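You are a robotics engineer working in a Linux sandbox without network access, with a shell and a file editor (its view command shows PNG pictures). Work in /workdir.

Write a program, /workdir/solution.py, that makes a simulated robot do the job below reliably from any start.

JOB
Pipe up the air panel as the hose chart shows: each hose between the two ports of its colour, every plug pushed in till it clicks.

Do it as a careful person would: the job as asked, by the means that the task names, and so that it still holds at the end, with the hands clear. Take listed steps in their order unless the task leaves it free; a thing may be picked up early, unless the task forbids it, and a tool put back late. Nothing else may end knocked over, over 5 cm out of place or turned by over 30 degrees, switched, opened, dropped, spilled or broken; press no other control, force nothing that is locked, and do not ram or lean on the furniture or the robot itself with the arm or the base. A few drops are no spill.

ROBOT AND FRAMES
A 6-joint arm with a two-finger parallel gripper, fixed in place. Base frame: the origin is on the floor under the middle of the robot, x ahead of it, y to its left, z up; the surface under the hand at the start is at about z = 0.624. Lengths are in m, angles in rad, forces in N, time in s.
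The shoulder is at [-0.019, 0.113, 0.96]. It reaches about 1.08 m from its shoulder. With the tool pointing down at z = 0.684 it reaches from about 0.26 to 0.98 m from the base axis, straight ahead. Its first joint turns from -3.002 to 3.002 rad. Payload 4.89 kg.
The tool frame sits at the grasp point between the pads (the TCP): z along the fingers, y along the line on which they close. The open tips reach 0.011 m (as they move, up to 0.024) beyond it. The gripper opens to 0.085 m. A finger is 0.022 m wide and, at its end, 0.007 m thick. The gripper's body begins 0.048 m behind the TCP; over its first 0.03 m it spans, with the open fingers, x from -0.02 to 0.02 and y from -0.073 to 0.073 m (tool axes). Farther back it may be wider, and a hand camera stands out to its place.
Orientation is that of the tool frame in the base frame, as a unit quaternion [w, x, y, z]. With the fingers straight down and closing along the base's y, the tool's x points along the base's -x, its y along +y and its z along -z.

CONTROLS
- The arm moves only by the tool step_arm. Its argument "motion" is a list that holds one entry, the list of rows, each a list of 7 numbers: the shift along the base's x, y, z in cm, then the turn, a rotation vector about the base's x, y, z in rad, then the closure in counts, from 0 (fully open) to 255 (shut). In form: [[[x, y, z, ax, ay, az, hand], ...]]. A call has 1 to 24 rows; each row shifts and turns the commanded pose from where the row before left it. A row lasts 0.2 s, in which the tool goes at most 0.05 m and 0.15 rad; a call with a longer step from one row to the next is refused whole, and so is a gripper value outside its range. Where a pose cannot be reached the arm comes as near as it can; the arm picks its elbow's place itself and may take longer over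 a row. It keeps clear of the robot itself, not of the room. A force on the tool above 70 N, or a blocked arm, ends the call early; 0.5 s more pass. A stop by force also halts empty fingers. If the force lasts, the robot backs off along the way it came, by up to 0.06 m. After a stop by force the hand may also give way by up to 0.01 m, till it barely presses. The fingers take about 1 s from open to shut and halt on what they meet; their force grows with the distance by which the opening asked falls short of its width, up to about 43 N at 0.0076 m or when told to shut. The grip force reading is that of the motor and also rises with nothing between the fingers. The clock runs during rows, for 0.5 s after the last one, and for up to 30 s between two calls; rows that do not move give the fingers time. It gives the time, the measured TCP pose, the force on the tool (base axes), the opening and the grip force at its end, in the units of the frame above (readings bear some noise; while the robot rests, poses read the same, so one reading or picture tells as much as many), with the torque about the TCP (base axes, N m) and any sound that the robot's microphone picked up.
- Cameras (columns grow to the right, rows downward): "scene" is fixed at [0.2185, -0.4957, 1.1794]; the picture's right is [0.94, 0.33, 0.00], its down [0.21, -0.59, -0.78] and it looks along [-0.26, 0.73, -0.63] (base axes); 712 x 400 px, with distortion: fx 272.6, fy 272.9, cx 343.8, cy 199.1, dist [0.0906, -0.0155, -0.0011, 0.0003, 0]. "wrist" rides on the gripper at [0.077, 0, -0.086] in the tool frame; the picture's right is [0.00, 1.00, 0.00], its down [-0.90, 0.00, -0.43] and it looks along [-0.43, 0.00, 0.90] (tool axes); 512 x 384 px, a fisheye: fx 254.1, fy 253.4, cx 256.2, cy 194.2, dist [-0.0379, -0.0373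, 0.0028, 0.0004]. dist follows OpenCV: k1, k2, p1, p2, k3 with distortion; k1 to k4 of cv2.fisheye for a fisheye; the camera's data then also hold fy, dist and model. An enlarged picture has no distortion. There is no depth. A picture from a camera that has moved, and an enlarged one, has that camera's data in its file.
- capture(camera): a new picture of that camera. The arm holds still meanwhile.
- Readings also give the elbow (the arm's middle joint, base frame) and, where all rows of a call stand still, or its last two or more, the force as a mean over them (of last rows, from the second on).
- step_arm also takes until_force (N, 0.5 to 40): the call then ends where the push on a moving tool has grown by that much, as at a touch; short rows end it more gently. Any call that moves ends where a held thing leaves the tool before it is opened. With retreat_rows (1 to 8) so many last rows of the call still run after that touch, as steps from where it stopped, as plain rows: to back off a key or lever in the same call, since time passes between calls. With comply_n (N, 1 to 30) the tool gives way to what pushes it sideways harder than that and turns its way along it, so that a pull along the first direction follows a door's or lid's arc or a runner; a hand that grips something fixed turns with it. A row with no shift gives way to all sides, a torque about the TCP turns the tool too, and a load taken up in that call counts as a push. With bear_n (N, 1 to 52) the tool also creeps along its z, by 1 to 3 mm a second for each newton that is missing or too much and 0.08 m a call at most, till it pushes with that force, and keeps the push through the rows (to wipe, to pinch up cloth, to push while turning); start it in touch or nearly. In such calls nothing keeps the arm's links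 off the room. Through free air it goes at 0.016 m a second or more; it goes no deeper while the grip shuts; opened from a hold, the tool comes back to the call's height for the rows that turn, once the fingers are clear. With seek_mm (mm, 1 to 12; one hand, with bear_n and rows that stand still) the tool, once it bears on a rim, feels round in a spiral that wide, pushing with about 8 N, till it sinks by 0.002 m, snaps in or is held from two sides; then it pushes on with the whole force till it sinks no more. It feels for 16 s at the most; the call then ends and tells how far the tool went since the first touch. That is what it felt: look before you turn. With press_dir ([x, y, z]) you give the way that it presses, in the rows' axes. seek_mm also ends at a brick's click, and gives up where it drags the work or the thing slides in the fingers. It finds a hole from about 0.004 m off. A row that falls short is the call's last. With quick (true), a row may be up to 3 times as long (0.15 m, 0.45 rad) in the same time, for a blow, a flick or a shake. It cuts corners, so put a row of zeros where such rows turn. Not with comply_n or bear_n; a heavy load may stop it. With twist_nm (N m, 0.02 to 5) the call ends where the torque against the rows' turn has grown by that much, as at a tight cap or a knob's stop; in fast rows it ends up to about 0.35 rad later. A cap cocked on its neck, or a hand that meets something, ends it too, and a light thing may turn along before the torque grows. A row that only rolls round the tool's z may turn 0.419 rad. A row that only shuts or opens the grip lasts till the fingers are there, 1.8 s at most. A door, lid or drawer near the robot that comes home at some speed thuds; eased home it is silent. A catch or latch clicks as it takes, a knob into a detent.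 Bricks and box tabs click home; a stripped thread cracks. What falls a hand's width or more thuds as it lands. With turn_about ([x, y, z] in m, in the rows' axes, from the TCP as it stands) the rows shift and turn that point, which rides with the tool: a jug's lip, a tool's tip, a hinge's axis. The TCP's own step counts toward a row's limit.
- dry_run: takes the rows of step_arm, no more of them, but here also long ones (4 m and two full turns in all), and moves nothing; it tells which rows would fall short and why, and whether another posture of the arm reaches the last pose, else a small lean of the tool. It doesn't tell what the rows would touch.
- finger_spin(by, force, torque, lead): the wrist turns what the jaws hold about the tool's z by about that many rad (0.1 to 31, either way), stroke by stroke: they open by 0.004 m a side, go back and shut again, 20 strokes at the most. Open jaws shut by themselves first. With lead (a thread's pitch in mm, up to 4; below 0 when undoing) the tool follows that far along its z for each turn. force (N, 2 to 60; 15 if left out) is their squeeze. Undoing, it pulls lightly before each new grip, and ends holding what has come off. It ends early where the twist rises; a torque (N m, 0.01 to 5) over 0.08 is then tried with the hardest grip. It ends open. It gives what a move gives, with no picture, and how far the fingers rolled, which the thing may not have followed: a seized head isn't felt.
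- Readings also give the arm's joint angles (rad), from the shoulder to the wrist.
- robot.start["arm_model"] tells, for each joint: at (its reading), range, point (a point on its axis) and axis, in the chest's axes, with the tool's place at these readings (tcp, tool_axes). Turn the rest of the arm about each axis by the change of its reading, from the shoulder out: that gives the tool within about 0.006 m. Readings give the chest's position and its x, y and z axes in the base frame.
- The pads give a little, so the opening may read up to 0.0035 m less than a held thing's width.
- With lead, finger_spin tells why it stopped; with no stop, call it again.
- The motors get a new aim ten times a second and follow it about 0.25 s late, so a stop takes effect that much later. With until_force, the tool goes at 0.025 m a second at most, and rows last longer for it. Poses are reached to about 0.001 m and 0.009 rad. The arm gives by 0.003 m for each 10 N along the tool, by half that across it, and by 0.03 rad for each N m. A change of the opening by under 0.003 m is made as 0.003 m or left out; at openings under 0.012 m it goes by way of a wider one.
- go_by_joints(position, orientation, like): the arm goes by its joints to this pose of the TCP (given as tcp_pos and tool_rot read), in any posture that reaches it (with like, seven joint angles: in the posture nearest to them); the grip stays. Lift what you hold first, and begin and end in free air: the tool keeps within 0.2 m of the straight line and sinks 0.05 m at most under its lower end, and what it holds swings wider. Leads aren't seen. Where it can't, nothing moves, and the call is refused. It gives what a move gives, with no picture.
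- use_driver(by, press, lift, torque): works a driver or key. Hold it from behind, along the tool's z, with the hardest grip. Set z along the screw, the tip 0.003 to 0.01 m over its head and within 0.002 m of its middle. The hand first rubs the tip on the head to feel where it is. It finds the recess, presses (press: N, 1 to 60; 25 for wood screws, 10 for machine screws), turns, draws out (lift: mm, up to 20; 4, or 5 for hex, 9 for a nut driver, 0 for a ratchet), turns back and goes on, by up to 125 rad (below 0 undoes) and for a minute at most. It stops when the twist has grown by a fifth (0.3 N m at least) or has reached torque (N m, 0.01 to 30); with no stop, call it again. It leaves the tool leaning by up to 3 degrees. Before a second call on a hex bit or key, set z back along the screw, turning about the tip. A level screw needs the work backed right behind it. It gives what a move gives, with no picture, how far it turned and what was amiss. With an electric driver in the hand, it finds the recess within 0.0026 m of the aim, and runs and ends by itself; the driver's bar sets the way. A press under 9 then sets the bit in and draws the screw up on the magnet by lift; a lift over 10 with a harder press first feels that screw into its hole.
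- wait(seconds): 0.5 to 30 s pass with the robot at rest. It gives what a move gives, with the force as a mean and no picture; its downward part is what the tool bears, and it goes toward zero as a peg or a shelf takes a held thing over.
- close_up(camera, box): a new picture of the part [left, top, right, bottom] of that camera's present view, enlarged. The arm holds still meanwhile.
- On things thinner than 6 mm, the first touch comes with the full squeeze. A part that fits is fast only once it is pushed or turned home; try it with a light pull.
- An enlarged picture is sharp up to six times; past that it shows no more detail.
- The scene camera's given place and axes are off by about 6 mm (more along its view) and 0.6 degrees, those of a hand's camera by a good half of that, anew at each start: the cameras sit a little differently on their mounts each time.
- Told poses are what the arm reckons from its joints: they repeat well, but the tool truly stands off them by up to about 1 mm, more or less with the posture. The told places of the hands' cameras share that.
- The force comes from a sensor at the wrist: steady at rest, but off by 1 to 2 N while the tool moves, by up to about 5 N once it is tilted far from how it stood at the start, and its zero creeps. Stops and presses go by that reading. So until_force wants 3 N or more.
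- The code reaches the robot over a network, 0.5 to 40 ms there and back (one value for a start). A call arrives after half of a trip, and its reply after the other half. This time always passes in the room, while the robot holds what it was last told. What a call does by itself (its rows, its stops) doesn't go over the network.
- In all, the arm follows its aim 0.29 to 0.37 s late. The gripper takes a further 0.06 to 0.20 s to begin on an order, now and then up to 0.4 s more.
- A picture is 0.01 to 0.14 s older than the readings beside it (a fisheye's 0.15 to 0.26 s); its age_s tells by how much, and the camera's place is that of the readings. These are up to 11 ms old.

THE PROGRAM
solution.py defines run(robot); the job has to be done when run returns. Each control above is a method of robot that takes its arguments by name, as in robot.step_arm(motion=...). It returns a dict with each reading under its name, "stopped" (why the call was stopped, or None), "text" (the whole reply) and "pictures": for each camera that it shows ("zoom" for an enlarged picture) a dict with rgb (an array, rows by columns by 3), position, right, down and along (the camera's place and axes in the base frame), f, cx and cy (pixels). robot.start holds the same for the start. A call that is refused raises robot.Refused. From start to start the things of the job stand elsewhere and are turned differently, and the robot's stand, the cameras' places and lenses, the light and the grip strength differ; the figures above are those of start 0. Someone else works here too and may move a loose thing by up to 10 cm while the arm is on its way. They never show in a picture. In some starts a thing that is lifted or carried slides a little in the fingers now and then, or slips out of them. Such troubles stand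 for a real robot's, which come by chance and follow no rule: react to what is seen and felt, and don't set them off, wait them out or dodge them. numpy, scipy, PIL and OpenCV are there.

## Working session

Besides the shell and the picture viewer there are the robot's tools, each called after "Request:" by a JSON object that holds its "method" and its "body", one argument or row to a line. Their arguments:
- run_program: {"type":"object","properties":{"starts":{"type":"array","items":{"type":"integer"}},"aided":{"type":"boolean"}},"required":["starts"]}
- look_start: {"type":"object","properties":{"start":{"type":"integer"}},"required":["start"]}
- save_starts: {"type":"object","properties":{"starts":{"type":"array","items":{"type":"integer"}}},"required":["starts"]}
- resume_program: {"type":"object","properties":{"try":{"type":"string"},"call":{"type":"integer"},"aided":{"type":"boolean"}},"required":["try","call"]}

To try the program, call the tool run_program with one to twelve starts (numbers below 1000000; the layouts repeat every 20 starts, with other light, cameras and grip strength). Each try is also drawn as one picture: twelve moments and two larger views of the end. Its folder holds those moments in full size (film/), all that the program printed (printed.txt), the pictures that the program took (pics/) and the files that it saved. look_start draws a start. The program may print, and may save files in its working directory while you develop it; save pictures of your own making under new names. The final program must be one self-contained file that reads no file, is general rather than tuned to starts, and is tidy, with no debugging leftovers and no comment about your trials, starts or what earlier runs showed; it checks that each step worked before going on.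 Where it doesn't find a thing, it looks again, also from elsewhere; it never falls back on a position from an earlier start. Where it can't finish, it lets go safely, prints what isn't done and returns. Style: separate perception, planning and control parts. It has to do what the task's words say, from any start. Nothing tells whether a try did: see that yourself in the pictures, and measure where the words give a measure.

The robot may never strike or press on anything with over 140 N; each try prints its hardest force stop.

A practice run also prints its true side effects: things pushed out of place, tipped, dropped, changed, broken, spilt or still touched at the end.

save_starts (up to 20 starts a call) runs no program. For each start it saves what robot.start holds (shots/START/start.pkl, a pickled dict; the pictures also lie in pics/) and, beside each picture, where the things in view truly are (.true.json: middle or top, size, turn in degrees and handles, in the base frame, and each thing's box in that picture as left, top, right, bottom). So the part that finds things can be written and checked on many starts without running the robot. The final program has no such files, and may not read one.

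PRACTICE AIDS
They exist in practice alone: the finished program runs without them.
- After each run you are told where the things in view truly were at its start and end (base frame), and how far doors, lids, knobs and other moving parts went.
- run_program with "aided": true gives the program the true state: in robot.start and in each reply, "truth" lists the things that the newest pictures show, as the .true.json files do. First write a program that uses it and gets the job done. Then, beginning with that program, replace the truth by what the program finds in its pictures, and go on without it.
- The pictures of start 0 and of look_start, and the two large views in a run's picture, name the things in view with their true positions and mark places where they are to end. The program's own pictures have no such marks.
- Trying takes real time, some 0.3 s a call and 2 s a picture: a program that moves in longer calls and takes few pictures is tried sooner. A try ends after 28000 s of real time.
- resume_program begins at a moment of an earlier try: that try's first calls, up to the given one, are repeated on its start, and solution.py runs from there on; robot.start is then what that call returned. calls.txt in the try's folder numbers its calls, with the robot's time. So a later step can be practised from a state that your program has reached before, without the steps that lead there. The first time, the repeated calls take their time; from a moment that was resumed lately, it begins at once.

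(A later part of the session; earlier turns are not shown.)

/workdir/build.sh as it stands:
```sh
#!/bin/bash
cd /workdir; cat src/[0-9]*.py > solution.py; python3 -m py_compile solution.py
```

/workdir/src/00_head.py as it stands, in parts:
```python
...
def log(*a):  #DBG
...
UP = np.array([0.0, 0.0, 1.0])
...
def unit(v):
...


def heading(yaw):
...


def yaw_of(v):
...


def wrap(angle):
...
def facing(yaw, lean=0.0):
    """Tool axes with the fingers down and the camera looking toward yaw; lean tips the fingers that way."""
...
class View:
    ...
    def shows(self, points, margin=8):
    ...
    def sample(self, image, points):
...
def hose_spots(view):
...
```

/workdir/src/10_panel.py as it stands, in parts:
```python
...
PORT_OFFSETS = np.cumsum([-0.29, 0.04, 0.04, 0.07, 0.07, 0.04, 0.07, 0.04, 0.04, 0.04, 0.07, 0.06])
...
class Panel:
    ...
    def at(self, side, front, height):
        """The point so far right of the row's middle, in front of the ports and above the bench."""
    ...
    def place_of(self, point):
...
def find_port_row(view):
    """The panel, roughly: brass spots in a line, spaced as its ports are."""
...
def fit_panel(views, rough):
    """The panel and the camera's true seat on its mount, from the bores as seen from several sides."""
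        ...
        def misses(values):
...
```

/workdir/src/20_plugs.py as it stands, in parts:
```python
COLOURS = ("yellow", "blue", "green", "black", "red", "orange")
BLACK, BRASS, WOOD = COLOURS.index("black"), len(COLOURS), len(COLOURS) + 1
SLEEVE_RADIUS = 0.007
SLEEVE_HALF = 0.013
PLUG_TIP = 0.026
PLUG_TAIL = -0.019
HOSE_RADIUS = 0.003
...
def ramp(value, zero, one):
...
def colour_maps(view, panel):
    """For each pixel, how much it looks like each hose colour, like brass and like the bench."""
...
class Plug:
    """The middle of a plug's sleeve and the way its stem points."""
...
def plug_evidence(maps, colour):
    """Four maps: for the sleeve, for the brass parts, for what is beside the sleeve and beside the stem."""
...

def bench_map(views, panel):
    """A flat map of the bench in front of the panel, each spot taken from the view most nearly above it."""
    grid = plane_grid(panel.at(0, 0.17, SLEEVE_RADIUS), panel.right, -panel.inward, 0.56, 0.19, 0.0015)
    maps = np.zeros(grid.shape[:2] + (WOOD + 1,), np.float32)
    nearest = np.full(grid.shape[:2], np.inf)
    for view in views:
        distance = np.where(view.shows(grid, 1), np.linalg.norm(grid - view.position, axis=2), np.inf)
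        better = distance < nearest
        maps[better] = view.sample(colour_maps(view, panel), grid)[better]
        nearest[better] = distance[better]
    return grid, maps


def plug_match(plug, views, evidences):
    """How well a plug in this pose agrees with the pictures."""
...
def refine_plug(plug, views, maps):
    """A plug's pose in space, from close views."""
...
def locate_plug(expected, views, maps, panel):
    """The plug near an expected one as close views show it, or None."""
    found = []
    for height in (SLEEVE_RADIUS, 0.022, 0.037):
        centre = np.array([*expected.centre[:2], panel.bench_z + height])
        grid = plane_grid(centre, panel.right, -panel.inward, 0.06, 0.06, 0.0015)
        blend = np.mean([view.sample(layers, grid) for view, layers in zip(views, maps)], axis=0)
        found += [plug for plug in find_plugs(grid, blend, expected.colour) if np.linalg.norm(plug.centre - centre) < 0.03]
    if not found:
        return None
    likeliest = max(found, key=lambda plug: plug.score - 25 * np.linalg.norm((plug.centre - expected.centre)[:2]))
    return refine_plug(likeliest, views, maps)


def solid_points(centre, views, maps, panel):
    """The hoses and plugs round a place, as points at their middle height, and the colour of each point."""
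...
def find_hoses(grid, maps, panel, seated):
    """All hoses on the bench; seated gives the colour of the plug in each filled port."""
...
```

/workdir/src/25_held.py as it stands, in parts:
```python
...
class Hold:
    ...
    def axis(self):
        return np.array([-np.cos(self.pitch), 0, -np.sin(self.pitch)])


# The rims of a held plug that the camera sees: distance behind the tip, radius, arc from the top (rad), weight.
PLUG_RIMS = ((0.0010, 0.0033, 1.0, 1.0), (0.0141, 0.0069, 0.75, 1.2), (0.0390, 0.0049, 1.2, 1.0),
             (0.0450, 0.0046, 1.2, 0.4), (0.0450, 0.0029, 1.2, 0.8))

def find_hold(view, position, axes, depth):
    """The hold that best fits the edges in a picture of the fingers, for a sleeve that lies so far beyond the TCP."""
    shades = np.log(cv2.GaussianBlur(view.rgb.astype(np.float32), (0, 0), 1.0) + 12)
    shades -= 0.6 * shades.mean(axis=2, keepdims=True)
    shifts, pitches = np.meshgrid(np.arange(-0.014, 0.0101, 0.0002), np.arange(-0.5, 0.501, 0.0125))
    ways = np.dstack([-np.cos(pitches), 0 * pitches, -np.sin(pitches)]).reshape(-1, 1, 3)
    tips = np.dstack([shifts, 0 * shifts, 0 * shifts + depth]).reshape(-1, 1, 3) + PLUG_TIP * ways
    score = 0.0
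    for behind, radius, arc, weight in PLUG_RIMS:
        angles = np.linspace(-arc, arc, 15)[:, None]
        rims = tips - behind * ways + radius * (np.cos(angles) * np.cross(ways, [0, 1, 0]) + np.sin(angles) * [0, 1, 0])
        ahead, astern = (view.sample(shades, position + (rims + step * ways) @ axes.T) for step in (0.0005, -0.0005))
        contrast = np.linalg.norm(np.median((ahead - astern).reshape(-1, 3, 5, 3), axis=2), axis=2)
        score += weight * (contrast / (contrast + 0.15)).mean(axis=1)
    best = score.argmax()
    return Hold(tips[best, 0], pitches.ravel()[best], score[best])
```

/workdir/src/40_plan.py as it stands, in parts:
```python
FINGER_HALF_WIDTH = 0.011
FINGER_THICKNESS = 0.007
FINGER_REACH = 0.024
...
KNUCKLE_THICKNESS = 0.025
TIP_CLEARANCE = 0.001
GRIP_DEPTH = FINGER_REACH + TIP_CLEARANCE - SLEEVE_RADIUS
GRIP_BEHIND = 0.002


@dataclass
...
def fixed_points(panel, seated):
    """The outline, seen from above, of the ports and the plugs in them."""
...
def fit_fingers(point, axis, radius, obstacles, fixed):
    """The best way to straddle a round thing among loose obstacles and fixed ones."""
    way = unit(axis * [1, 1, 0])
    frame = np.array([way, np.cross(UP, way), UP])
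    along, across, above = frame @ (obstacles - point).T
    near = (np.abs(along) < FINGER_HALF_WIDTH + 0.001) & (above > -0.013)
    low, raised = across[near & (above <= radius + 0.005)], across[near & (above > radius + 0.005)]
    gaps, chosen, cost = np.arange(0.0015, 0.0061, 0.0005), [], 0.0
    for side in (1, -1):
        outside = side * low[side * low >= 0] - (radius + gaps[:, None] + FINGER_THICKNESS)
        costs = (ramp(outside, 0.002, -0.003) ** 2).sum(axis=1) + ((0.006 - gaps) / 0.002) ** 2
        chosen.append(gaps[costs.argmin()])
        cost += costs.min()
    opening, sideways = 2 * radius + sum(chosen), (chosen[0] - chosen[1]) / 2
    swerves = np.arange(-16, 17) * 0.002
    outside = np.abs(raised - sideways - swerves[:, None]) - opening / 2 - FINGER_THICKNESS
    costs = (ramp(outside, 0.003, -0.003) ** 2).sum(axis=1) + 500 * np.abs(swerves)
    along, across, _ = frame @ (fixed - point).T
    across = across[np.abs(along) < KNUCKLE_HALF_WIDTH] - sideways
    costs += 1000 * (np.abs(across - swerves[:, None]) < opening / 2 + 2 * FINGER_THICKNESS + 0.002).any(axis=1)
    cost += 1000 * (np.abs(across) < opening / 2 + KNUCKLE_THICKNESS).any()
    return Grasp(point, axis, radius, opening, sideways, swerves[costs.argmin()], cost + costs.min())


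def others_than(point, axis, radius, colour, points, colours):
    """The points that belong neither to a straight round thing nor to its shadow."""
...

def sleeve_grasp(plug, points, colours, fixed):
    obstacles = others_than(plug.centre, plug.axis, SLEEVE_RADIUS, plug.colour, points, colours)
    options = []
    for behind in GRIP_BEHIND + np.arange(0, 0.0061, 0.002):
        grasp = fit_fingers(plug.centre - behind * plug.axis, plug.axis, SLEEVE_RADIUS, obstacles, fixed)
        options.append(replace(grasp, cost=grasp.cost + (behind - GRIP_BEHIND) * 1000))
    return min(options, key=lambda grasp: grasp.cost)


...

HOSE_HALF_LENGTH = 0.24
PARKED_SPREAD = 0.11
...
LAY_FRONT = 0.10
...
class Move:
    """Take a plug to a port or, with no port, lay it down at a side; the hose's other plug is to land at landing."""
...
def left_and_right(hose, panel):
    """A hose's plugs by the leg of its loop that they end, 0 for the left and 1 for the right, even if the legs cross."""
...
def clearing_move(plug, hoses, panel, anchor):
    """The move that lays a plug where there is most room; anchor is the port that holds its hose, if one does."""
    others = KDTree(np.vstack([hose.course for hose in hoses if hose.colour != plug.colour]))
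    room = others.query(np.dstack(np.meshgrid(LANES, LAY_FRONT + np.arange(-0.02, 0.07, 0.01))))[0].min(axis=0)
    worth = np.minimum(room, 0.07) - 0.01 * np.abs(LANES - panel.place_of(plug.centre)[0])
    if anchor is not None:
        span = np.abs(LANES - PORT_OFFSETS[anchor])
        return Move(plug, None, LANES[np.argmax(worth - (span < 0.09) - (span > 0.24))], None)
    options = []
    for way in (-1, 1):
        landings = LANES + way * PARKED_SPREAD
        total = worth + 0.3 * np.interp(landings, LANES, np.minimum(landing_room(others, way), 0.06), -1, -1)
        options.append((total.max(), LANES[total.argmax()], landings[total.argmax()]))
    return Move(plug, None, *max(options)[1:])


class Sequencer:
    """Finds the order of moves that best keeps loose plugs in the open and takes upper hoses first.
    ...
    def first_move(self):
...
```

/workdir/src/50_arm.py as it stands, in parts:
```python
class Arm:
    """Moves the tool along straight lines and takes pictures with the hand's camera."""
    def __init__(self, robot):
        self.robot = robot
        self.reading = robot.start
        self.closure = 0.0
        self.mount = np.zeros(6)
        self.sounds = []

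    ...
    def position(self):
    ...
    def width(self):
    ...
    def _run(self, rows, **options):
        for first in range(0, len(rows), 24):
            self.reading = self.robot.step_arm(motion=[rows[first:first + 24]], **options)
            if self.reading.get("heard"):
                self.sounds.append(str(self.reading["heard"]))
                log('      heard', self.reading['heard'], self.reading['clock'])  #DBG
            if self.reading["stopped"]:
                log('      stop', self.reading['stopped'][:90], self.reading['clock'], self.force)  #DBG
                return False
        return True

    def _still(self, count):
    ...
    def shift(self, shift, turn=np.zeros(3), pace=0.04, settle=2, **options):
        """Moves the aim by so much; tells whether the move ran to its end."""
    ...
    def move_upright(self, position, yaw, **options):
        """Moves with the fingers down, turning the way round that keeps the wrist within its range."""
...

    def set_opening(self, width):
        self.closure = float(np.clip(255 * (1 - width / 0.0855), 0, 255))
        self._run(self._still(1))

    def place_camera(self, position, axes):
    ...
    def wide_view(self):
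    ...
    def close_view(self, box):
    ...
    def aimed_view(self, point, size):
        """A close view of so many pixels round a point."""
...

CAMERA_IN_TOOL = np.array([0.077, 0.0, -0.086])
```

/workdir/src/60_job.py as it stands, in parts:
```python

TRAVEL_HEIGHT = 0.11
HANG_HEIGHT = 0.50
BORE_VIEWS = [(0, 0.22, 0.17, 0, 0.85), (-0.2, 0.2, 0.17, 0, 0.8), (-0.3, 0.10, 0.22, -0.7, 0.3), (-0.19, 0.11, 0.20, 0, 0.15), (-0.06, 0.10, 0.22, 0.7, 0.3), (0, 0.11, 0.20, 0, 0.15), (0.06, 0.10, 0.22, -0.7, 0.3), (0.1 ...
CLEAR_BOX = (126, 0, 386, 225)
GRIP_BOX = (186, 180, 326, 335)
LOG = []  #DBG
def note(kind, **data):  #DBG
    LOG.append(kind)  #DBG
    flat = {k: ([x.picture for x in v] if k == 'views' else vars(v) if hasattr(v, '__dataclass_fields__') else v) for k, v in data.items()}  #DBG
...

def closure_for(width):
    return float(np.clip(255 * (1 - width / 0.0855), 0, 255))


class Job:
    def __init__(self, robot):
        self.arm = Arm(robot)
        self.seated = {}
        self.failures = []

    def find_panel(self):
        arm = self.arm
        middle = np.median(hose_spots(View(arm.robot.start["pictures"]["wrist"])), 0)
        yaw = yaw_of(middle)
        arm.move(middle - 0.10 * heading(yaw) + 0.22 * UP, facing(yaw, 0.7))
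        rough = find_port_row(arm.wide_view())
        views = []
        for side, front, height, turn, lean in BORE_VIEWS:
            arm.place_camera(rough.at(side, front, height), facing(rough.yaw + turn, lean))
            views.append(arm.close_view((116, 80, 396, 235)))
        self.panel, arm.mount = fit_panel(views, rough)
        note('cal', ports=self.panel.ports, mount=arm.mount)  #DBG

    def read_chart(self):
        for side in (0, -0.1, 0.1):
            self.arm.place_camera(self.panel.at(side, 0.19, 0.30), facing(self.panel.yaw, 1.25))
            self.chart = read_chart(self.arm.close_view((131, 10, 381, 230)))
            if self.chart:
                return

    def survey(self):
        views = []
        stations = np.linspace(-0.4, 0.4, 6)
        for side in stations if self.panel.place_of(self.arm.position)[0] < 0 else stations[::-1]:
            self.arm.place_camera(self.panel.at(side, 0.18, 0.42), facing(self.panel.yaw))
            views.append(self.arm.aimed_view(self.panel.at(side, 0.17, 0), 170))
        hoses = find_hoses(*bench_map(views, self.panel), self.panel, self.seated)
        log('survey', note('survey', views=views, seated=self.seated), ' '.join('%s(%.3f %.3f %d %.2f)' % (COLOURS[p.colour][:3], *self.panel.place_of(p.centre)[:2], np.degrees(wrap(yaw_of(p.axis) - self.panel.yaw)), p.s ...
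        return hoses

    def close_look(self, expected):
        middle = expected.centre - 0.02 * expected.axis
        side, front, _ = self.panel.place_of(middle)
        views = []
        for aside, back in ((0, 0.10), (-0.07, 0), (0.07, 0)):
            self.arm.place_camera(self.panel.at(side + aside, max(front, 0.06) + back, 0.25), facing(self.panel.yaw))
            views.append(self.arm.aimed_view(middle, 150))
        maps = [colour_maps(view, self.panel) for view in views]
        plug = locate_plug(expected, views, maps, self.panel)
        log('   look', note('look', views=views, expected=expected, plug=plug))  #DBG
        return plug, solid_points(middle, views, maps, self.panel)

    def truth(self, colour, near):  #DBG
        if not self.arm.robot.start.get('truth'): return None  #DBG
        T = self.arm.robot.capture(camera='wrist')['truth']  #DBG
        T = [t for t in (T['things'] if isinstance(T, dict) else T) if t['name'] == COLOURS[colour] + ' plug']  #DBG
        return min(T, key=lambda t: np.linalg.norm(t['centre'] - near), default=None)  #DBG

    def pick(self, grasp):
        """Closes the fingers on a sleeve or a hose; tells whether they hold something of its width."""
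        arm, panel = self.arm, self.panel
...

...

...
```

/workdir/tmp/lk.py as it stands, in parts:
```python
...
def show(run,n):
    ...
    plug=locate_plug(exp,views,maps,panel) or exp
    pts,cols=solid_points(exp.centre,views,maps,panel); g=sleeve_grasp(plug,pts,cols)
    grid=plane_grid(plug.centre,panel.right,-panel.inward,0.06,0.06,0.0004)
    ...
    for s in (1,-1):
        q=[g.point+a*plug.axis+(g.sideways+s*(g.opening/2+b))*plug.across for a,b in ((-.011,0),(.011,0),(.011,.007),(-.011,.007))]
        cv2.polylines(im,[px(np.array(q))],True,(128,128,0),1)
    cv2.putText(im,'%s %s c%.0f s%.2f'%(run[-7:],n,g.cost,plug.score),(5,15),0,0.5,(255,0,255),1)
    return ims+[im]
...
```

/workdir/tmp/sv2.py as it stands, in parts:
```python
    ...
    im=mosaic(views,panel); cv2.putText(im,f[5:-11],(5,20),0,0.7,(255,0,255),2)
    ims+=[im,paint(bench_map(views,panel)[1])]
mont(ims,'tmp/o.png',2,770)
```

View /workdir/tmp/o.png

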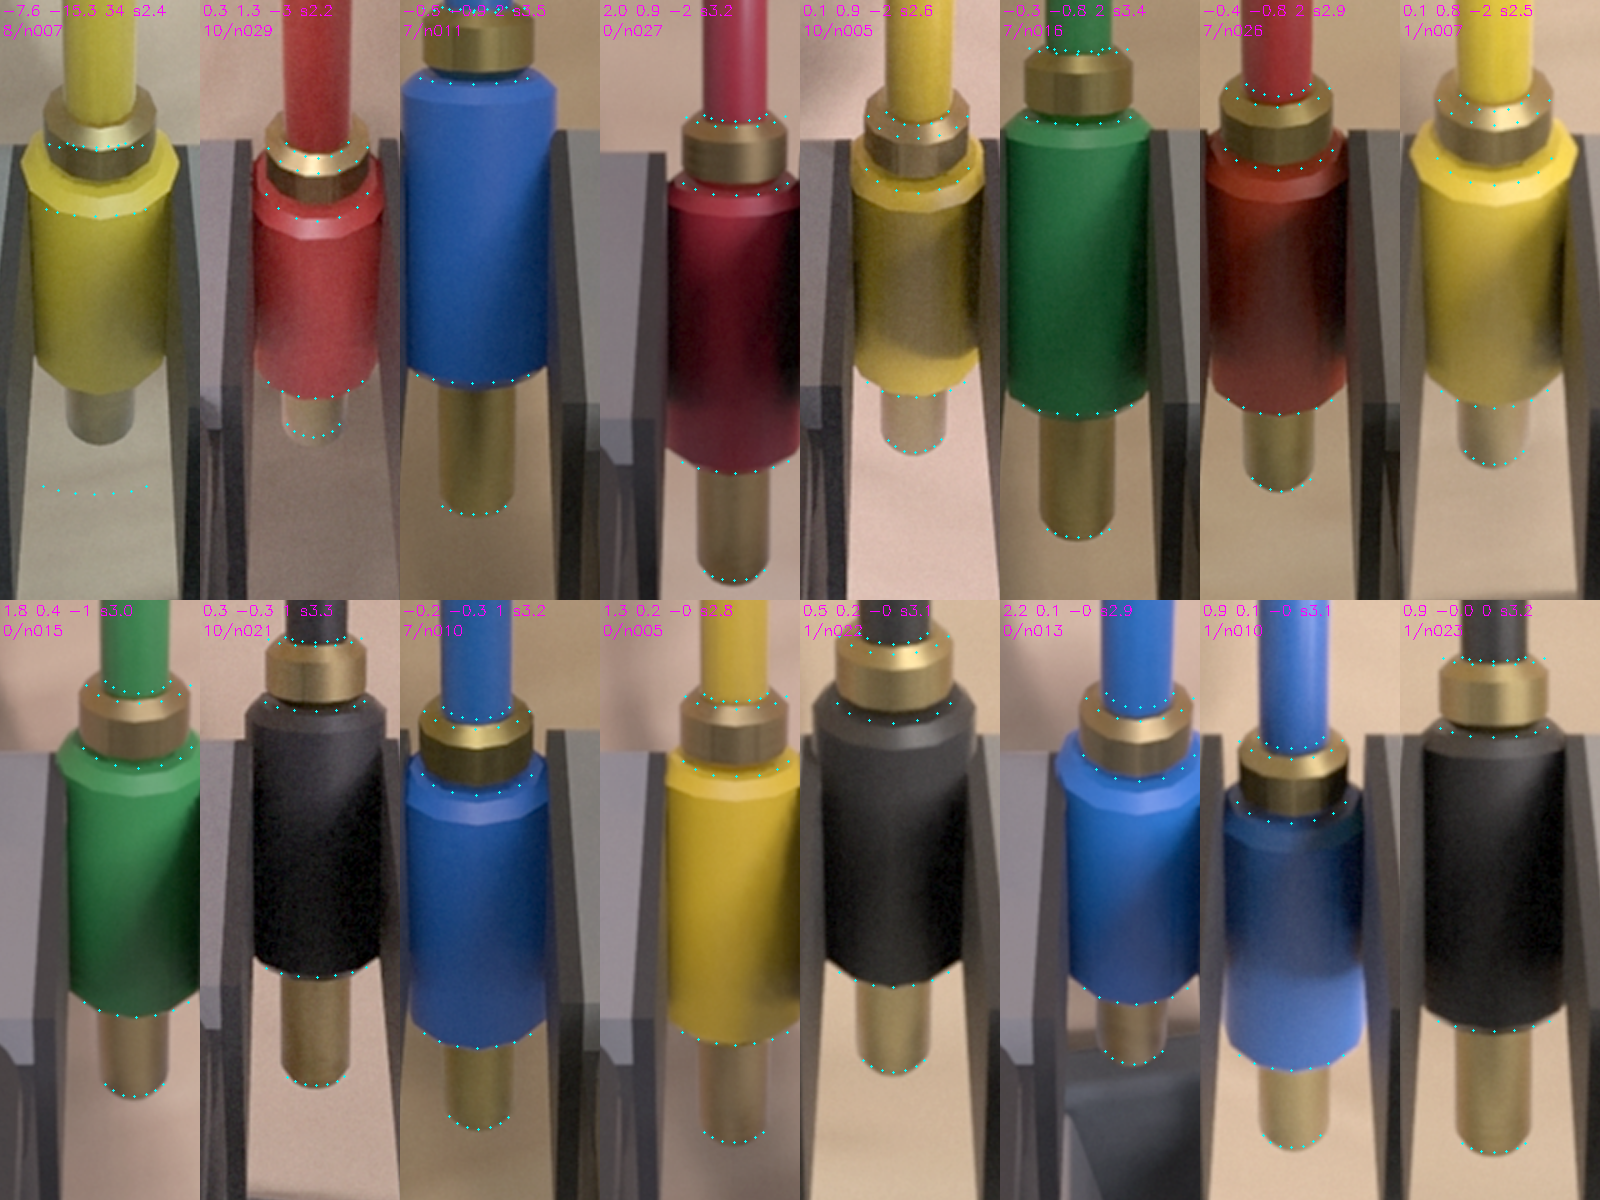

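```bash
cd /workdir && python3 - <<'EOF'
p='src/25_held.py'; s=open(p).read()
s=s.replace("score += weight * (contrast / (contrast + 0.15)).mean(axis=1)","score += weight * np.sqrt(contrast / (contrast + 0.1)).mean(axis=1)")
s=s.replace("    score = 0.0\n    for behind","    score = -0.3 * np.abs(pitches.ravel())\n    for behind")
s+='''

def sits_in(port, colour, views, maps, panel):
    """Whether a plug of that colour is seen in the port."""
    plug = Plug(colour, panel.ports[port] - SLEEVE_HALF * panel.inward, panel.inward)
    scores = [plug_match(plug, [view], [np.dstack(plug_evidence(layers, colour))])
              for view, layers in zip(views, maps) if view.shows(plug.centre)]
    SITS.append(round(max(scores, default=9), 1))  #DBG
    return not scores or max(scores) > 0.15
SITS = []  #DBG
'''
open(p,'w').write(s)

p='src/20_plugs.py'; s=open(p).read()
s=s.replace("def bench_map(views, panel):","def bench_map(views, maps, panel):")
s=s.replace("    maps = np.zeros(grid.shape[:2] + (WOOD + 1,), np.float32)","    blend = np.zeros(grid.shape[:2] + (WOOD + 1,), np.float32)")
s=s.replace("    for view in views:\n        distance","    for view, layers in zip(views, maps):\n        distance")
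s=s.replace("maps[better] = view.sample(colour_maps(view, panel), grid)[better]","blend[better] = view.sample(layers, grid)[better]").replace("    return grid, maps\n","    return grid, blend\n")
open(p,'w').write(s)

p='src/40_plan.py'; s=open(p).read()
a=s.index("def sleeve_grasp"); b=s.index("HOSE_HALF_LENGTH =")
s=s[:a]+'''def sleeve_grasps(plug, points, colours, fixed):
    obstacles = others_than(plug.centre, plug.axis, SLEEVE_RADIUS, plug.colour, points, colours)
    doubt = 60 * ramp(plug.score, 0.6, 0.3)
    for behind in GRIP_BEHIND + np.arange(-0.002, 0.0061, 0.002):
        grasp = fit_fingers(plug.centre - behind * plug.axis, plug.axis, SLEEVE_RADIUS, obstacles, fixed)
        yield replace(grasp, cost=grasp.cost + doubt + abs(behind - GRIP_BEHIND) * 1000)


def hose_grasps(plug, points, colours, fixed):
    """Grasps on straight pieces of hose near a plug, cheapest right behind it."""
    own = points[colours == plug.colour]
    for seed in own[::12]:
        piece = own[np.linalg.norm(own - seed, axis=1) < 0.013]
        point = piece.mean(axis=0)
        ahead = (plug.centre - point) * [1, 1, 0]
        if len(piece) < 60 or np.linalg.norm(ahead) < FINGER_HALF_WIDTH - PLUG_TAIL + 0.002:
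            continue
        variances, directions = np.linalg.eigh(np.cov(piece[:, :2].T))
        if variances[0] > 0.0024 ** 2:
            continue
        axis = np.append(directions[:, 1], 0) * np.copysign(1, directions[:, 1] @ ahead[:2])
        grasp = fit_fingers(point, axis, HOSE_RADIUS, others_than(point, axis, HOSE_RADIUS, plug.colour, points, colours), fixed)
        astray = np.linalg.norm(unit(ahead) - (axis + plug.axis) / 2) + 0.3 * np.linalg.norm(axis - plug.axis)
        astray += abs(point[2] - plug.centre[2]) / np.linalg.norm(ahead)
        yield replace(grasp, cost=grasp.cost + FAIR_COST + 100 * np.linalg.norm(ahead) + 60 * astray * (plug.score > 0))


def choose_grasp(plug, points, colours, fixed, misses):
    """The best grasp on a plug or the hose behind it, away from places where a grasp has failed, or None."""
    def cost(grasp):
        return grasp.cost + 40 * count_near(grasp.point, misses)

    grasps = list(hose_grasps(plug, points, colours, fixed))
    if plug.score > 0:
        grasps += sleeve_grasps(plug, points, colours, fixed)
    return min((grasp for grasp in grasps if grasp.cost < np.inf), key=cost, default=None)


def count_near(point, places):
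    return sum(np.linalg.norm((point - place)[:2]) < 0.015 for place in places)


'''+s[b:]
s=s.replace("    costs += 1000 * (np.abs(across - swerves[:, None]) < opening / 2 + 2 * FINGER_THICKNESS + 0.002).any(axis=1)\n    cost += 1000 * (np.abs(across) < opening / 2 + KNUCKLE_THICKNESS).any()\n",
"    costs[(np.abs(across - swerves[:, None]) < opening / 2 + 2 * FINGER_THICKNESS + 0.002).any(axis=1)] = np.inf\n    if (np.abs(across) < opening / 2 + KNUCKLE_THICKNESS).any():\n        cost = np.inf\n")
s=s.replace("GRIP_BEHIND = 0.002\n","GRIP_BEHIND = 0.002\nFAIR_COST = 20\n")
s=s.replace('''    for way in (-1, 1):
        landings''','''    ends = [end for end, other in left_and_right(hoses[plug.colour], panel).items() if other is plug]
    for way in (1 - 2 * end for end in ends or (0, 1)):
        landings''')
s+='''

def choose_move(hoses, chart, seated, panel, setbacks, parked):
    """The next move, or None if nothing of the open hoses is in sight."""
    unfinished = [hose for hose in hoses if not all(port in seated for port in chart[hose.colour])]
    begun = [hose for hose in unfinished if hose.colour in seated.values()]
    fresh = [hose for hose in unfinished if hose.plugs and hose.colour not in seated.values()]
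    second = min((plug for hose in begun for plug in hose.plugs), key=setbacks, default=None)
    if second and (setbacks(second) < 12 or not fresh):
        port, = (port for port in chart[second.colour] if port not in seated)
        return Move(second, port, PORT_OFFSETS[port], None)
    if fresh:
        free = [replace(hose, plugs=[]) if hose.colour in seated.values() else hose for hose in hoses]
        return Sequencer(free, chart, panel, setbacks, parked).first_move()
    handles = [open_spot(hose, hoses, panel, setbacks) for hose in unfinished if len(hose.course)]
    return Move(min(handles, key=setbacks), None, 0.0, None) if handles else None


def open_spot(hose, hoses, panel, setbacks):
    """A place to take a hose by while no loose plug of it shows."""
    others = KDTree(np.vstack([other.course for other in hoses if other is not hose]))
    places = hose.course[::4]
    spots = [Plug(hose.colour, panel.at(*place, HOSE_RADIUS), panel.inward) for place in places]
    worth = np.minimum(others.query(places)[0], 0.04) + 0.2 * np.minimum(places[:, 1], 0.3)
    return spots[np.argmax(worth - [0.01 * setbacks(spot) for spot in spots])]
'''
open(p,'w').write(s)

p='src/50_arm.py'; s=open(p).read()
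s=s.replace('''    def set_opening(self, width):
        self.closure = float(np.clip(255 * (1 - width / 0.0855), 0, 255))
        self._run(self._still(1))
''','''    def set_opening(self, width):
        self.closure = float(np.clip(255 * (1 - width / FULL_OPENING), 0, 255))
        self._run(self._still(1))
''')
s=s.replace("CAMERA_IN_TOOL = np.array([0.077, 0.0, -0.086])","CAMERA_IN_TOOL = np.array([0.077, 0.0, -0.086])\nFULL_OPENING = 0.0855\nGIVE = 0.0003")
open(p,'w').write(s)

s=open('src/60_job.py').read()
dbg_note=s[s.index("LOG = []"):s.index("def closure_for")]
dbg_truth=s[s.index("    def truth("):s.index("    def pick(")]
open('src/60_job.py','w').write('''
TRAVEL_HEIGHT = 0.11
HANG_HEIGHT = 0.50
BORE_VIEWS = [(0, 0.22, 0.17, 0, 0.85), (-0.2, 0.2, 0.17, 0, 0.8), (-0.3, 0.10, 0.22, -0.7, 0.3), (-0.19, 0.11, 0.20, 0, 0.15), (-0.06, 0.10, 0.22, 0.7, 0.3), (0, 0.11, 0.20, 0, 0.15), (0.06, 0.10, 0.22, -0.7, 0.3), (0.19, 0.11, 0.20, 0, 0.15), (0.3, 0.10, 0.22, 0.7, 0.3), (0.2, 0.2, 0.17, 0, 0.8)]
GRIP_BOX = (186, 180, 326, 335)
BORE_SEARCH = 0.0022 * np.array([(0, 0), (0, 1), (0, -1), (0, 2), (1, 0.5), (-1, 0.5), (0, -2), (1, -0.5), (-1, -0.5), (0, 3)])
MAX_ROUNDS = 45
'''+dbg_note+'''class Job:
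    def __init__(self, robot):
        self.arm = Arm(robot)
        self.panel = None
        self.chart = None
        self.seated = {}
        self.parked = set()
        self.put_off = []
        self.misses = []

    def find_panel(self):
        arm = self.arm
        home = arm.position
        view = View(arm.robot.start["pictures"]["wrist"])
        for turn in (0, 0.3, -0.3, 0.6, -0.6):
            if turn:
                arm.move(np.array([*arm.position[:2], home[2]]))
                arm.move(Rotation.from_rotvec(turn * UP).apply(home), facing(yaw_of(home) + turn, 0.4))
                view = arm.wide_view()
            spots = hose_spots(view)
            if len(spots) < 100:
                continue
            middle = np.median(spots, axis=0)
            yaw = yaw_of(middle)
            arm.move(middle - 0.10 * heading(yaw + turn) + 0.22 * UP, facing(yaw + turn / 2, 0.7))
            rough = find_port_row(arm.wide_view())
            if rough is None:
                continue
            views = []
            for side, front, height, swing, lean in BORE_VIEWS:
                arm.place_camera(rough.at(side, front, height), facing(rough.yaw + swing, lean))
                views.append(arm.close_view((116, 80, 396, 235)))
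            fit = fit_panel(views, rough)
            if fit:
                self.panel, arm.mount = fit
                note('cal', ports=self.panel.ports, mount=arm.mount)  #DBG
                return True
        return False

    def read_chart(self):
        for side, half_width in ((0, 125), (-0.1, 115), (0.1, 115), (-0.05, 100), (0.05, 100), (0, 145)):
            self.arm.place_camera(self.panel.at(side, 0.19, 0.30), facing(self.panel.yaw, 1.25))
            self.chart = read_chart(self.arm.close_view((256 - half_width, 10, 256 + half_width, 230)))
            if self.chart:
                return True
        return False

    def survey(self, offset):
        """Looks over the bench: forgets plugs that have left their ports and gives the hoses as they lie."""
        arm, panel = self.arm, self.panel
        views = []
        stations = np.linspace(-0.4, 0.4, 6) + offset
        for side in stations if panel.place_of(arm.position)[0] < 0 else stations[::-1]:
            arm.place_camera(panel.at(side, 0.22, 0.42), facing(panel.yaw))
            views.append(arm.aimed_view(panel.at(side, 0.165, 0), 200))
        maps = [colour_maps(view, panel) for view in views]
        SITS.clear()  #DBG
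        self.seated = {port: colour for port, colour in self.seated.items() if sits_in(port, colour, views, maps, panel)}
        hoses = find_hoses(*bench_map(views, maps, panel), panel, self.seated)
        log('survey', note('survey', views=views, seated=self.seated), ' '.join('%s(%.3f %.3f %d %.2f)' % (COLOURS[p.colour][:3], *self.panel.place_of(p.centre)[:2], np.degrees(wrap(yaw_of(p.axis) - self.panel.yaw)), p.score) for h in hoses for p in h.plugs), 'sits', *SITS)  #DBG
        return hoses

    def close_look(self, expected):
        """The plug and what lies round it, as seen from three sides."""
        arm, panel = self.arm, self.panel
        middle = expected.centre - 0.02 * expected.axis
        side, front, _ = panel.place_of(middle)
        views = []
        for aside, back in ((0, 0.10), (-0.07, 0), (0.07, 0)):
            arm.place_camera(panel.at(side + aside, max(front, 0.06) + back, 0.25), facing(panel.yaw))
            views.append(arm.aimed_view(middle, 160))
        maps = [colour_maps(view, panel) for view in views]
        plug = locate_plug(expected, views, maps, panel) or replace(expected, score=0.0)
        log('   look', note('look', views=views, expected=expected, plug=plug, seated=self.seated))  #DBG
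        return plug, *solid_points(middle, views, maps, panel)

'''+dbg_truth+'''    def look_at_hold(self, depth):
        arm = self.arm
        view = arm.close_view(GRIP_BOX)
        hold = find_hold(view, arm.position, arm.axes, depth)
        t = self.truth(self.colour, arm.position)  #DBG
        n = note('held', views=[view], position=arm.position, axes=arm.axes, depth=depth, colour=self.colour, truth=t, width=arm.width)  #DBG
        log('   held', n, arm.width, np.round((hold.tip - PLUG_TIP * hold.axis) * 1000, 1), 'pitch %.0f score %.1f' % (np.degrees(hold.pitch), hold.score), t and (np.round(((t['centre'] - arm.position) @ arm.axes + [0.0065, 0, 0]) * 1000, 1).tolist(), t['tilt'] - 90))  #DBG
        return hold

    def setbacks(self, plug):
        return 4 * count_near(plug.centre, self.put_off) + 6 * ramp(plug.score, 0.6, 0.3)

    def holds(self, grasp):
        return abs(self.arm.width - 2 * grasp.radius + 0.001) < 0.003

    def go(self, side, front, height, **options):
        return self.arm.move_upright(self.panel.at(side, front, height), self.panel.yaw, **options)

    def go_to_height(self, height, **options):
        return self.arm.move(np.array([*self.arm.position[:2], self.panel.bench_z + height]), **options)

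    def pick(self, grasp):
        """Closes the fingers on a sleeve or a hose; tells whether they hold something of its width."""
        arm, panel = self.arm, self.panel
        yaw = yaw_of(grasp.axis)
        across = heading(yaw + np.pi / 2)
        on_bench = panel.bench_z + FINGER_REACH + TIP_CLEARANCE
        target = np.array([*grasp.point[:2], max(grasp.point[2] + GRIP_DEPTH, on_bench)])
        beside = target + grasp.sideways * across
        entry = beside + grasp.swerve * across
        skim = (2 * grasp.radius + 0.0015) * UP
        arm.set_opening(grasp.opening)
        arm.move_upright(np.array([*entry[:2], panel.bench_z + TRAVEL_HEIGHT]), yaw)
        if not (arm.move(entry + skim, facing(yaw), pace=0.005, until_force=8)
                and arm.move(beside + skim, pace=0.004, until_force=8)):
            return False
        arm.move(beside - 0.003 * UP, pace=0.003, until_force=10, settle=1)
        log('   touch at', np.round((arm.position - beside) * 1000, 1), 'height %.1f' % (1000 * (arm.position[2] - panel.bench_z)), 'w', arm.width, arm.force)  #DBG
        if arm.position[2] > target[2] + 0.003:
            return False
        arm.move(np.array([*target[:2], arm.position[2] + TIP_CLEARANCE]), pace=0.003)
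        arm.set_opening(0)
        log('   shut', arm.width, 'height %.1f' % (1000 * (arm.position[2] - panel.bench_z)), arm.force)  #DBG
        return self.holds(grasp)

    def carry(self, move, grasp, front):
        """Takes the held end to its lane; a loose hose goes hanging free, so that it lands on top of all others."""
        side = self.panel.place_of(self.arm.position)[0]
        if not self.go_to_height(TRAVEL_HEIGHT, until_force=10):
            return False
        if move.landing is not None:
            lead = PARKED_SPREAD if grasp.radius == SLEEVE_RADIUS else 0.03
            over = move.landing - np.copysign(lead, move.landing - move.side)
            if not (self.go(side, front - 0.02, HANG_HEIGHT, until_force=10)
                    and self.go(over, front - 0.02, HANG_HEIGHT, pace=0.02, settle=8)
                    and self.go(over, front - 0.02, 0.38, pace=0.02, settle=0)
                    and self.go((over + move.side) / 2, front - 0.01, 0.20, pace=0.02)):
                return False
        return self.go(move.side, front, TRAVEL_HEIGHT, until_force=10) and self.holds(grasp)

    def lay_down(self):
        self.go_to_height(FINGER_REACH + 0.003, until_force=4)

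    def let_go(self):
        arm = self.arm
        if arm.closure == 255:
            arm.set_opening(0.023)
        if self.panel.place_of(arm.position)[2] < TRAVEL_HEIGHT:
            self.go_to_height(TRAVEL_HEIGHT, pace=0.015, settle=0)
        side, front, height = self.panel.place_of(arm.position)
        self.go(side, max(front, LAY_FRONT), max(height, 0.17), settle=0)
        arm.closure = 0.0

    def push(self, at_face, rest_force):
        """Pushes the plug on till it clicks or resists, more firmly once it is in the bore; gives how far it went in."""
        arm, inward = self.arm, self.panel.inward
        for _ in range(14):
            force = arm.force - rest_force
            resistance, depth = -force @ inward, (arm.position - at_face) @ inward
            log('      push', np.round(np.array([self.panel.right, inward, UP]) @ (arm.position - at_face) * 1000, 1), np.round(np.array([self.panel.right, inward, UP]) @ force, 1))  #DBG
            limit = 20 if arm.clicked else np.interp(depth, (0.0025, 0.005, 0.008), (13, 22, 34))
            if resistance > limit - 3 or depth > 0.02:
                break
            relief = 0.4 * GIVE * (force + resistance * inward) * (depth > 0.003)
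            step = min((limit - resistance) * GIVE, 0.005) + max(-depth - 0.001, 0)
            arm.shift(step * inward + relief, pace=0.002)
        arm.shift(-GIVE * resistance * inward)
        return depth

    def plug_in(self, port, depth):
        """Puts the held plug into a port; depth is how far beyond the TCP its sleeve lies. Tells whether it clicked."""
        arm, panel = self.arm, self.panel
        hold = self.look_at_hold(depth)
        for attempt, (aside, rise) in enumerate(BORE_SEARCH):
            for stand_off in ((0.015, 0.02), (0.015, 0)) if attempt == 0 else ():
                if not hold.usable:
                    return False
                axes = facing(panel.yaw, -hold.pitch)
                if not arm.move(panel.ports[port] - axes @ hold.tip - stand_off[0] * panel.inward + stand_off[1] * UP, axes, until_force=10):
                    return False
            hold = self.look_at_hold(depth)
            if not hold.usable or arm.width < SLEEVE_RADIUS:
                return False
            axes = facing(panel.yaw, -hold.pitch)
            at_face = panel.ports[port] - axes @ hold.tip + aside * panel.right + rise * UP
            arm.move(at_face - 0.006 * panel.inward, axes, pace=0.005, settle=3)
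            rest_force, arm.clicked = arm.force, False
            entered = self.push(at_face, rest_force)
            if entered > 0.006 and not arm.clicked:
                log('   REGRIP')  #DBG
                arm.set_opening(0.019)
                arm.shift(-0.005 * panel.inward, pace=0.003)
                arm.set_opening(0)
                self.push(at_face - 0.005 * panel.inward, rest_force)
            if arm.clicked:
                return True
            log('   MISSED BORE', attempt)  #DBG
            arm.move(at_face - 0.012 * panel.inward, pace=0.004)
        return False

    def make(self, move, hoses):
        """Makes a move, or a clearing move in its stead if the fingers cannot get at the sleeve."""
        arm, panel = self.arm, self.panel
        colour = move.plug.colour
        self.colour = colour  #DBG
        log('STEP', COLOURS[colour], 'to', move.port, move.landing and round(move.landing, 3), 'from', np.round(panel.place_of(move.plug.centre), 3), arm.reading['clock'])  #DBG
        plug, points, colours = self.close_look(move.plug)
        grasp = choose_grasp(plug, points, colours, fixed_points(panel, self.seated), self.misses)
        log('   plug h %.1f pitch %.1f score %.2f' % (1000 * (plug.centre[2] - panel.bench_z), np.degrees(np.arcsin(plug.axis[2])), plug.score), grasp and 'r %.0f open %.1f side %.1f swerve %.0f cost %.1f' % (grasp.radius * 1000, grasp.opening * 1000, grasp.sideways * 1000, grasp.swerve * 1000, grasp.cost))  #DBG
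        anchor = next((port for port in self.chart[colour] if port in self.seated), None)
        first_go = anchor is None and not count_near(move.plug.centre, self.put_off)
        if grasp is None or (first_go and grasp.cost > FAIR_COST):
            log('   PUT OFF')  #DBG
            return False
        if grasp.radius < SLEEVE_RADIUS or move.plug.score == 0:
            move = clearing_move(move.plug, hoses, panel, anchor)
            log('   CLEARING', move.side, move.landing)  #DBG
        if not self.pick(grasp):
            log('   PICK FAILED')  #DBG
            self.misses.append(grasp.point)
            return False
        depth = arm.position[2] - plug.centre[2]
        log('   expect', np.round((plug.centre - arm.position) @ arm.axes * 1000, 1))  #DBG
        if not self.carry(move, grasp, LAY_FRONT + min(np.linalg.norm(plug.centre - grasp.point), 0.05)):
            log('   CARRY FAILED', arm.width)  #DBG
            self.misses.append(grasp.point)
            if arm.width > 0.002:
                self.lay_down()
            return False
        if move.port is None:
            self.parked.add(colour)
            self.lay_down()
            return True
        if self.plug_in(move.port, depth):
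            self.seated[move.port] = colour
            return True
        log('   PLUG FAILED')  #DBG
        arm.shift(0.02 * (UP - panel.inward), until_force=10)
        self.go(move.side, LAY_FRONT, TRAVEL_HEIGHT, until_force=10)
        if anchor is not None:
            self.go(clearing_move(move.plug, hoses, panel, anchor).side, LAY_FRONT, TRAVEL_HEIGHT, until_force=10)
        self.lay_down()
        return False

    def pipe_up(self):
        for attempt in range(MAX_ROUNDS):
            hoses = self.survey(offset=0.02 * (attempt % 3 - 1))
            if len(self.seated) == len(PORT_OFFSETS):
                return
            move = choose_move(hoses, self.chart, self.seated, self.panel, self.setbacks, self.parked)
            if move is None:
                continue
            if not self.make(move, hoses):
                self.put_off.append(move.plug.centre)
            self.let_go()


def run(robot):
    job = Job(robot)
    if job.find_panel() and job.read_chart():
        job.pipe_up()
    print('seated', len(job.seated), 'rounds', LOG.count('survey') - 1)
''')
p='src/25_held.py'; s=open(p).read()
s=s.replace('''-np.sin(self.pitch)])
''','''-np.sin(self.pitch)])

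    @property
    def usable(self):
        return self.score > 2.4 and abs(self.pitch) < 0.36
''',1)
open(p,'w').write(s)
p='src/50_arm.py'; s=open(p).read()
s=s.replace("self.sounds = []","self.clicked = False").replace('self.sounds.append(str(self.reading["heard"]))','self.clicked |= any(word in str(self.reading["heard"]) for word in ("snap", "click"))')
open(p,'w').write(s)
p='src/20_plugs.py'; s=open(p).read()
s=s.replace('''    return refine_plug(likeliest, views, maps)
''','''    plug = refine_plug(likeliest, views, maps)
    resting = panel.bench_z + SLEEVE_RADIUS + SLEEVE_HALF * max(abs(plug.axis[2]) - 0.03, 0)
    return replace(plug, centre=np.array([*plug.centre[:2], resting])) if plug.centre[2] < resting + 0.002 else plug
''')
open(p,'w').write(s)
EOF
./build.sh; sed -i 's/paint(bench_map(views,panel)\[1\])/paint(bench_map(views,[colour_maps(v,panel) for v in views],panel)[1])/' tmp/sv2.py
sed -i "s/pts,cols=solid_points(exp.centre,views,maps,panel); g=sleeve_grasp(plug,pts,cols)/pts,cols=solid_points(exp.centre-0.02*exp.axis,views,maps,panel); g=choose_grasp(plug,pts,cols,fixed_points(panel,d.get('seated',{})),[]) or Grasp(plug.centre,plug.axis,0,0,0,0,999)/; s/g.point+a\*plug.axis+(g.sideways+s\*(g.opening\/2+b))\*plug.across/g.point+a*g.axis+(g.sideways+s*(g.opening\/2+b))*np.cross(UP,g.axis)/; s/'%s %s c%.0f s%.2f'%(run\[-7:\],n,g.cost,plug.score)/'%s %s c%.0f s%.2f sw%.0f'%(run[-7:],n,g.cost,plug.score,g.swerve*1000)/" tmp/lk.py
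python3 tmp/h2.py runs/012_start* runs/011_start{4,6,11}
```

```text
runs/012_start0 20 median [ 1.9  0.3 -0.7  3.8] mad [0.2 0.3 0.6 0.1] bad 0 minscore 3.3
runs/012_start1 20 median [ 0.7 -0.   0.1  3.7] mad [0.3 0.2 0.4 0.1] bad 0 minscore 3.5
runs/012_start10 20 median [ 0.2  0.1 -0.1  3.7] mad [0.5 0.4 0.8 0.2] bad 0 minscore 3.2
runs/012_start2 16 median [ 0.4 -0.2  0.5  3.8] mad [0.6 0.3 0.6 0.1] bad 1 minscore 3.5
runs/012_start7 20 median [-0.2 -0.3  0.7  3.8] mad [0.4 0.5 1.  0.1] bad 0 minscore 3.5
runs/012_start8 20 median [ 1.7  0.1 -0.2  3.7] mad [0.4 0.2 0.5 0.1] bad 0 minscore 3.3
runs/011_start4 26 median [ 0.6 -0.3  0.7  3.6] mad [0.6 0.1 0.2 0.1] bad 0 minscore 3.5
runs/011_start6 27 median [-0.4 -0.   0.1  3.8] mad [0.6 0.2 0.4 0.1] bad 0 minscore 3.5
runs/011_start11 18 median [-0.5 -0.6  1.4  3.9] mad [0.4 0.5 1.  0.1] bad 0 minscore 3.6
```

```bash
cd /workdir && python3 -c "
import cv2
im=cv2.imread('tmp/o.png'); cv2.imwrite('tmp/o.png',im[:,:600])"; sed -i 's/self.score > 2.4/self.score > 2.9/' src/25_held.py; ./build.sh
```

```text
(no output)
```

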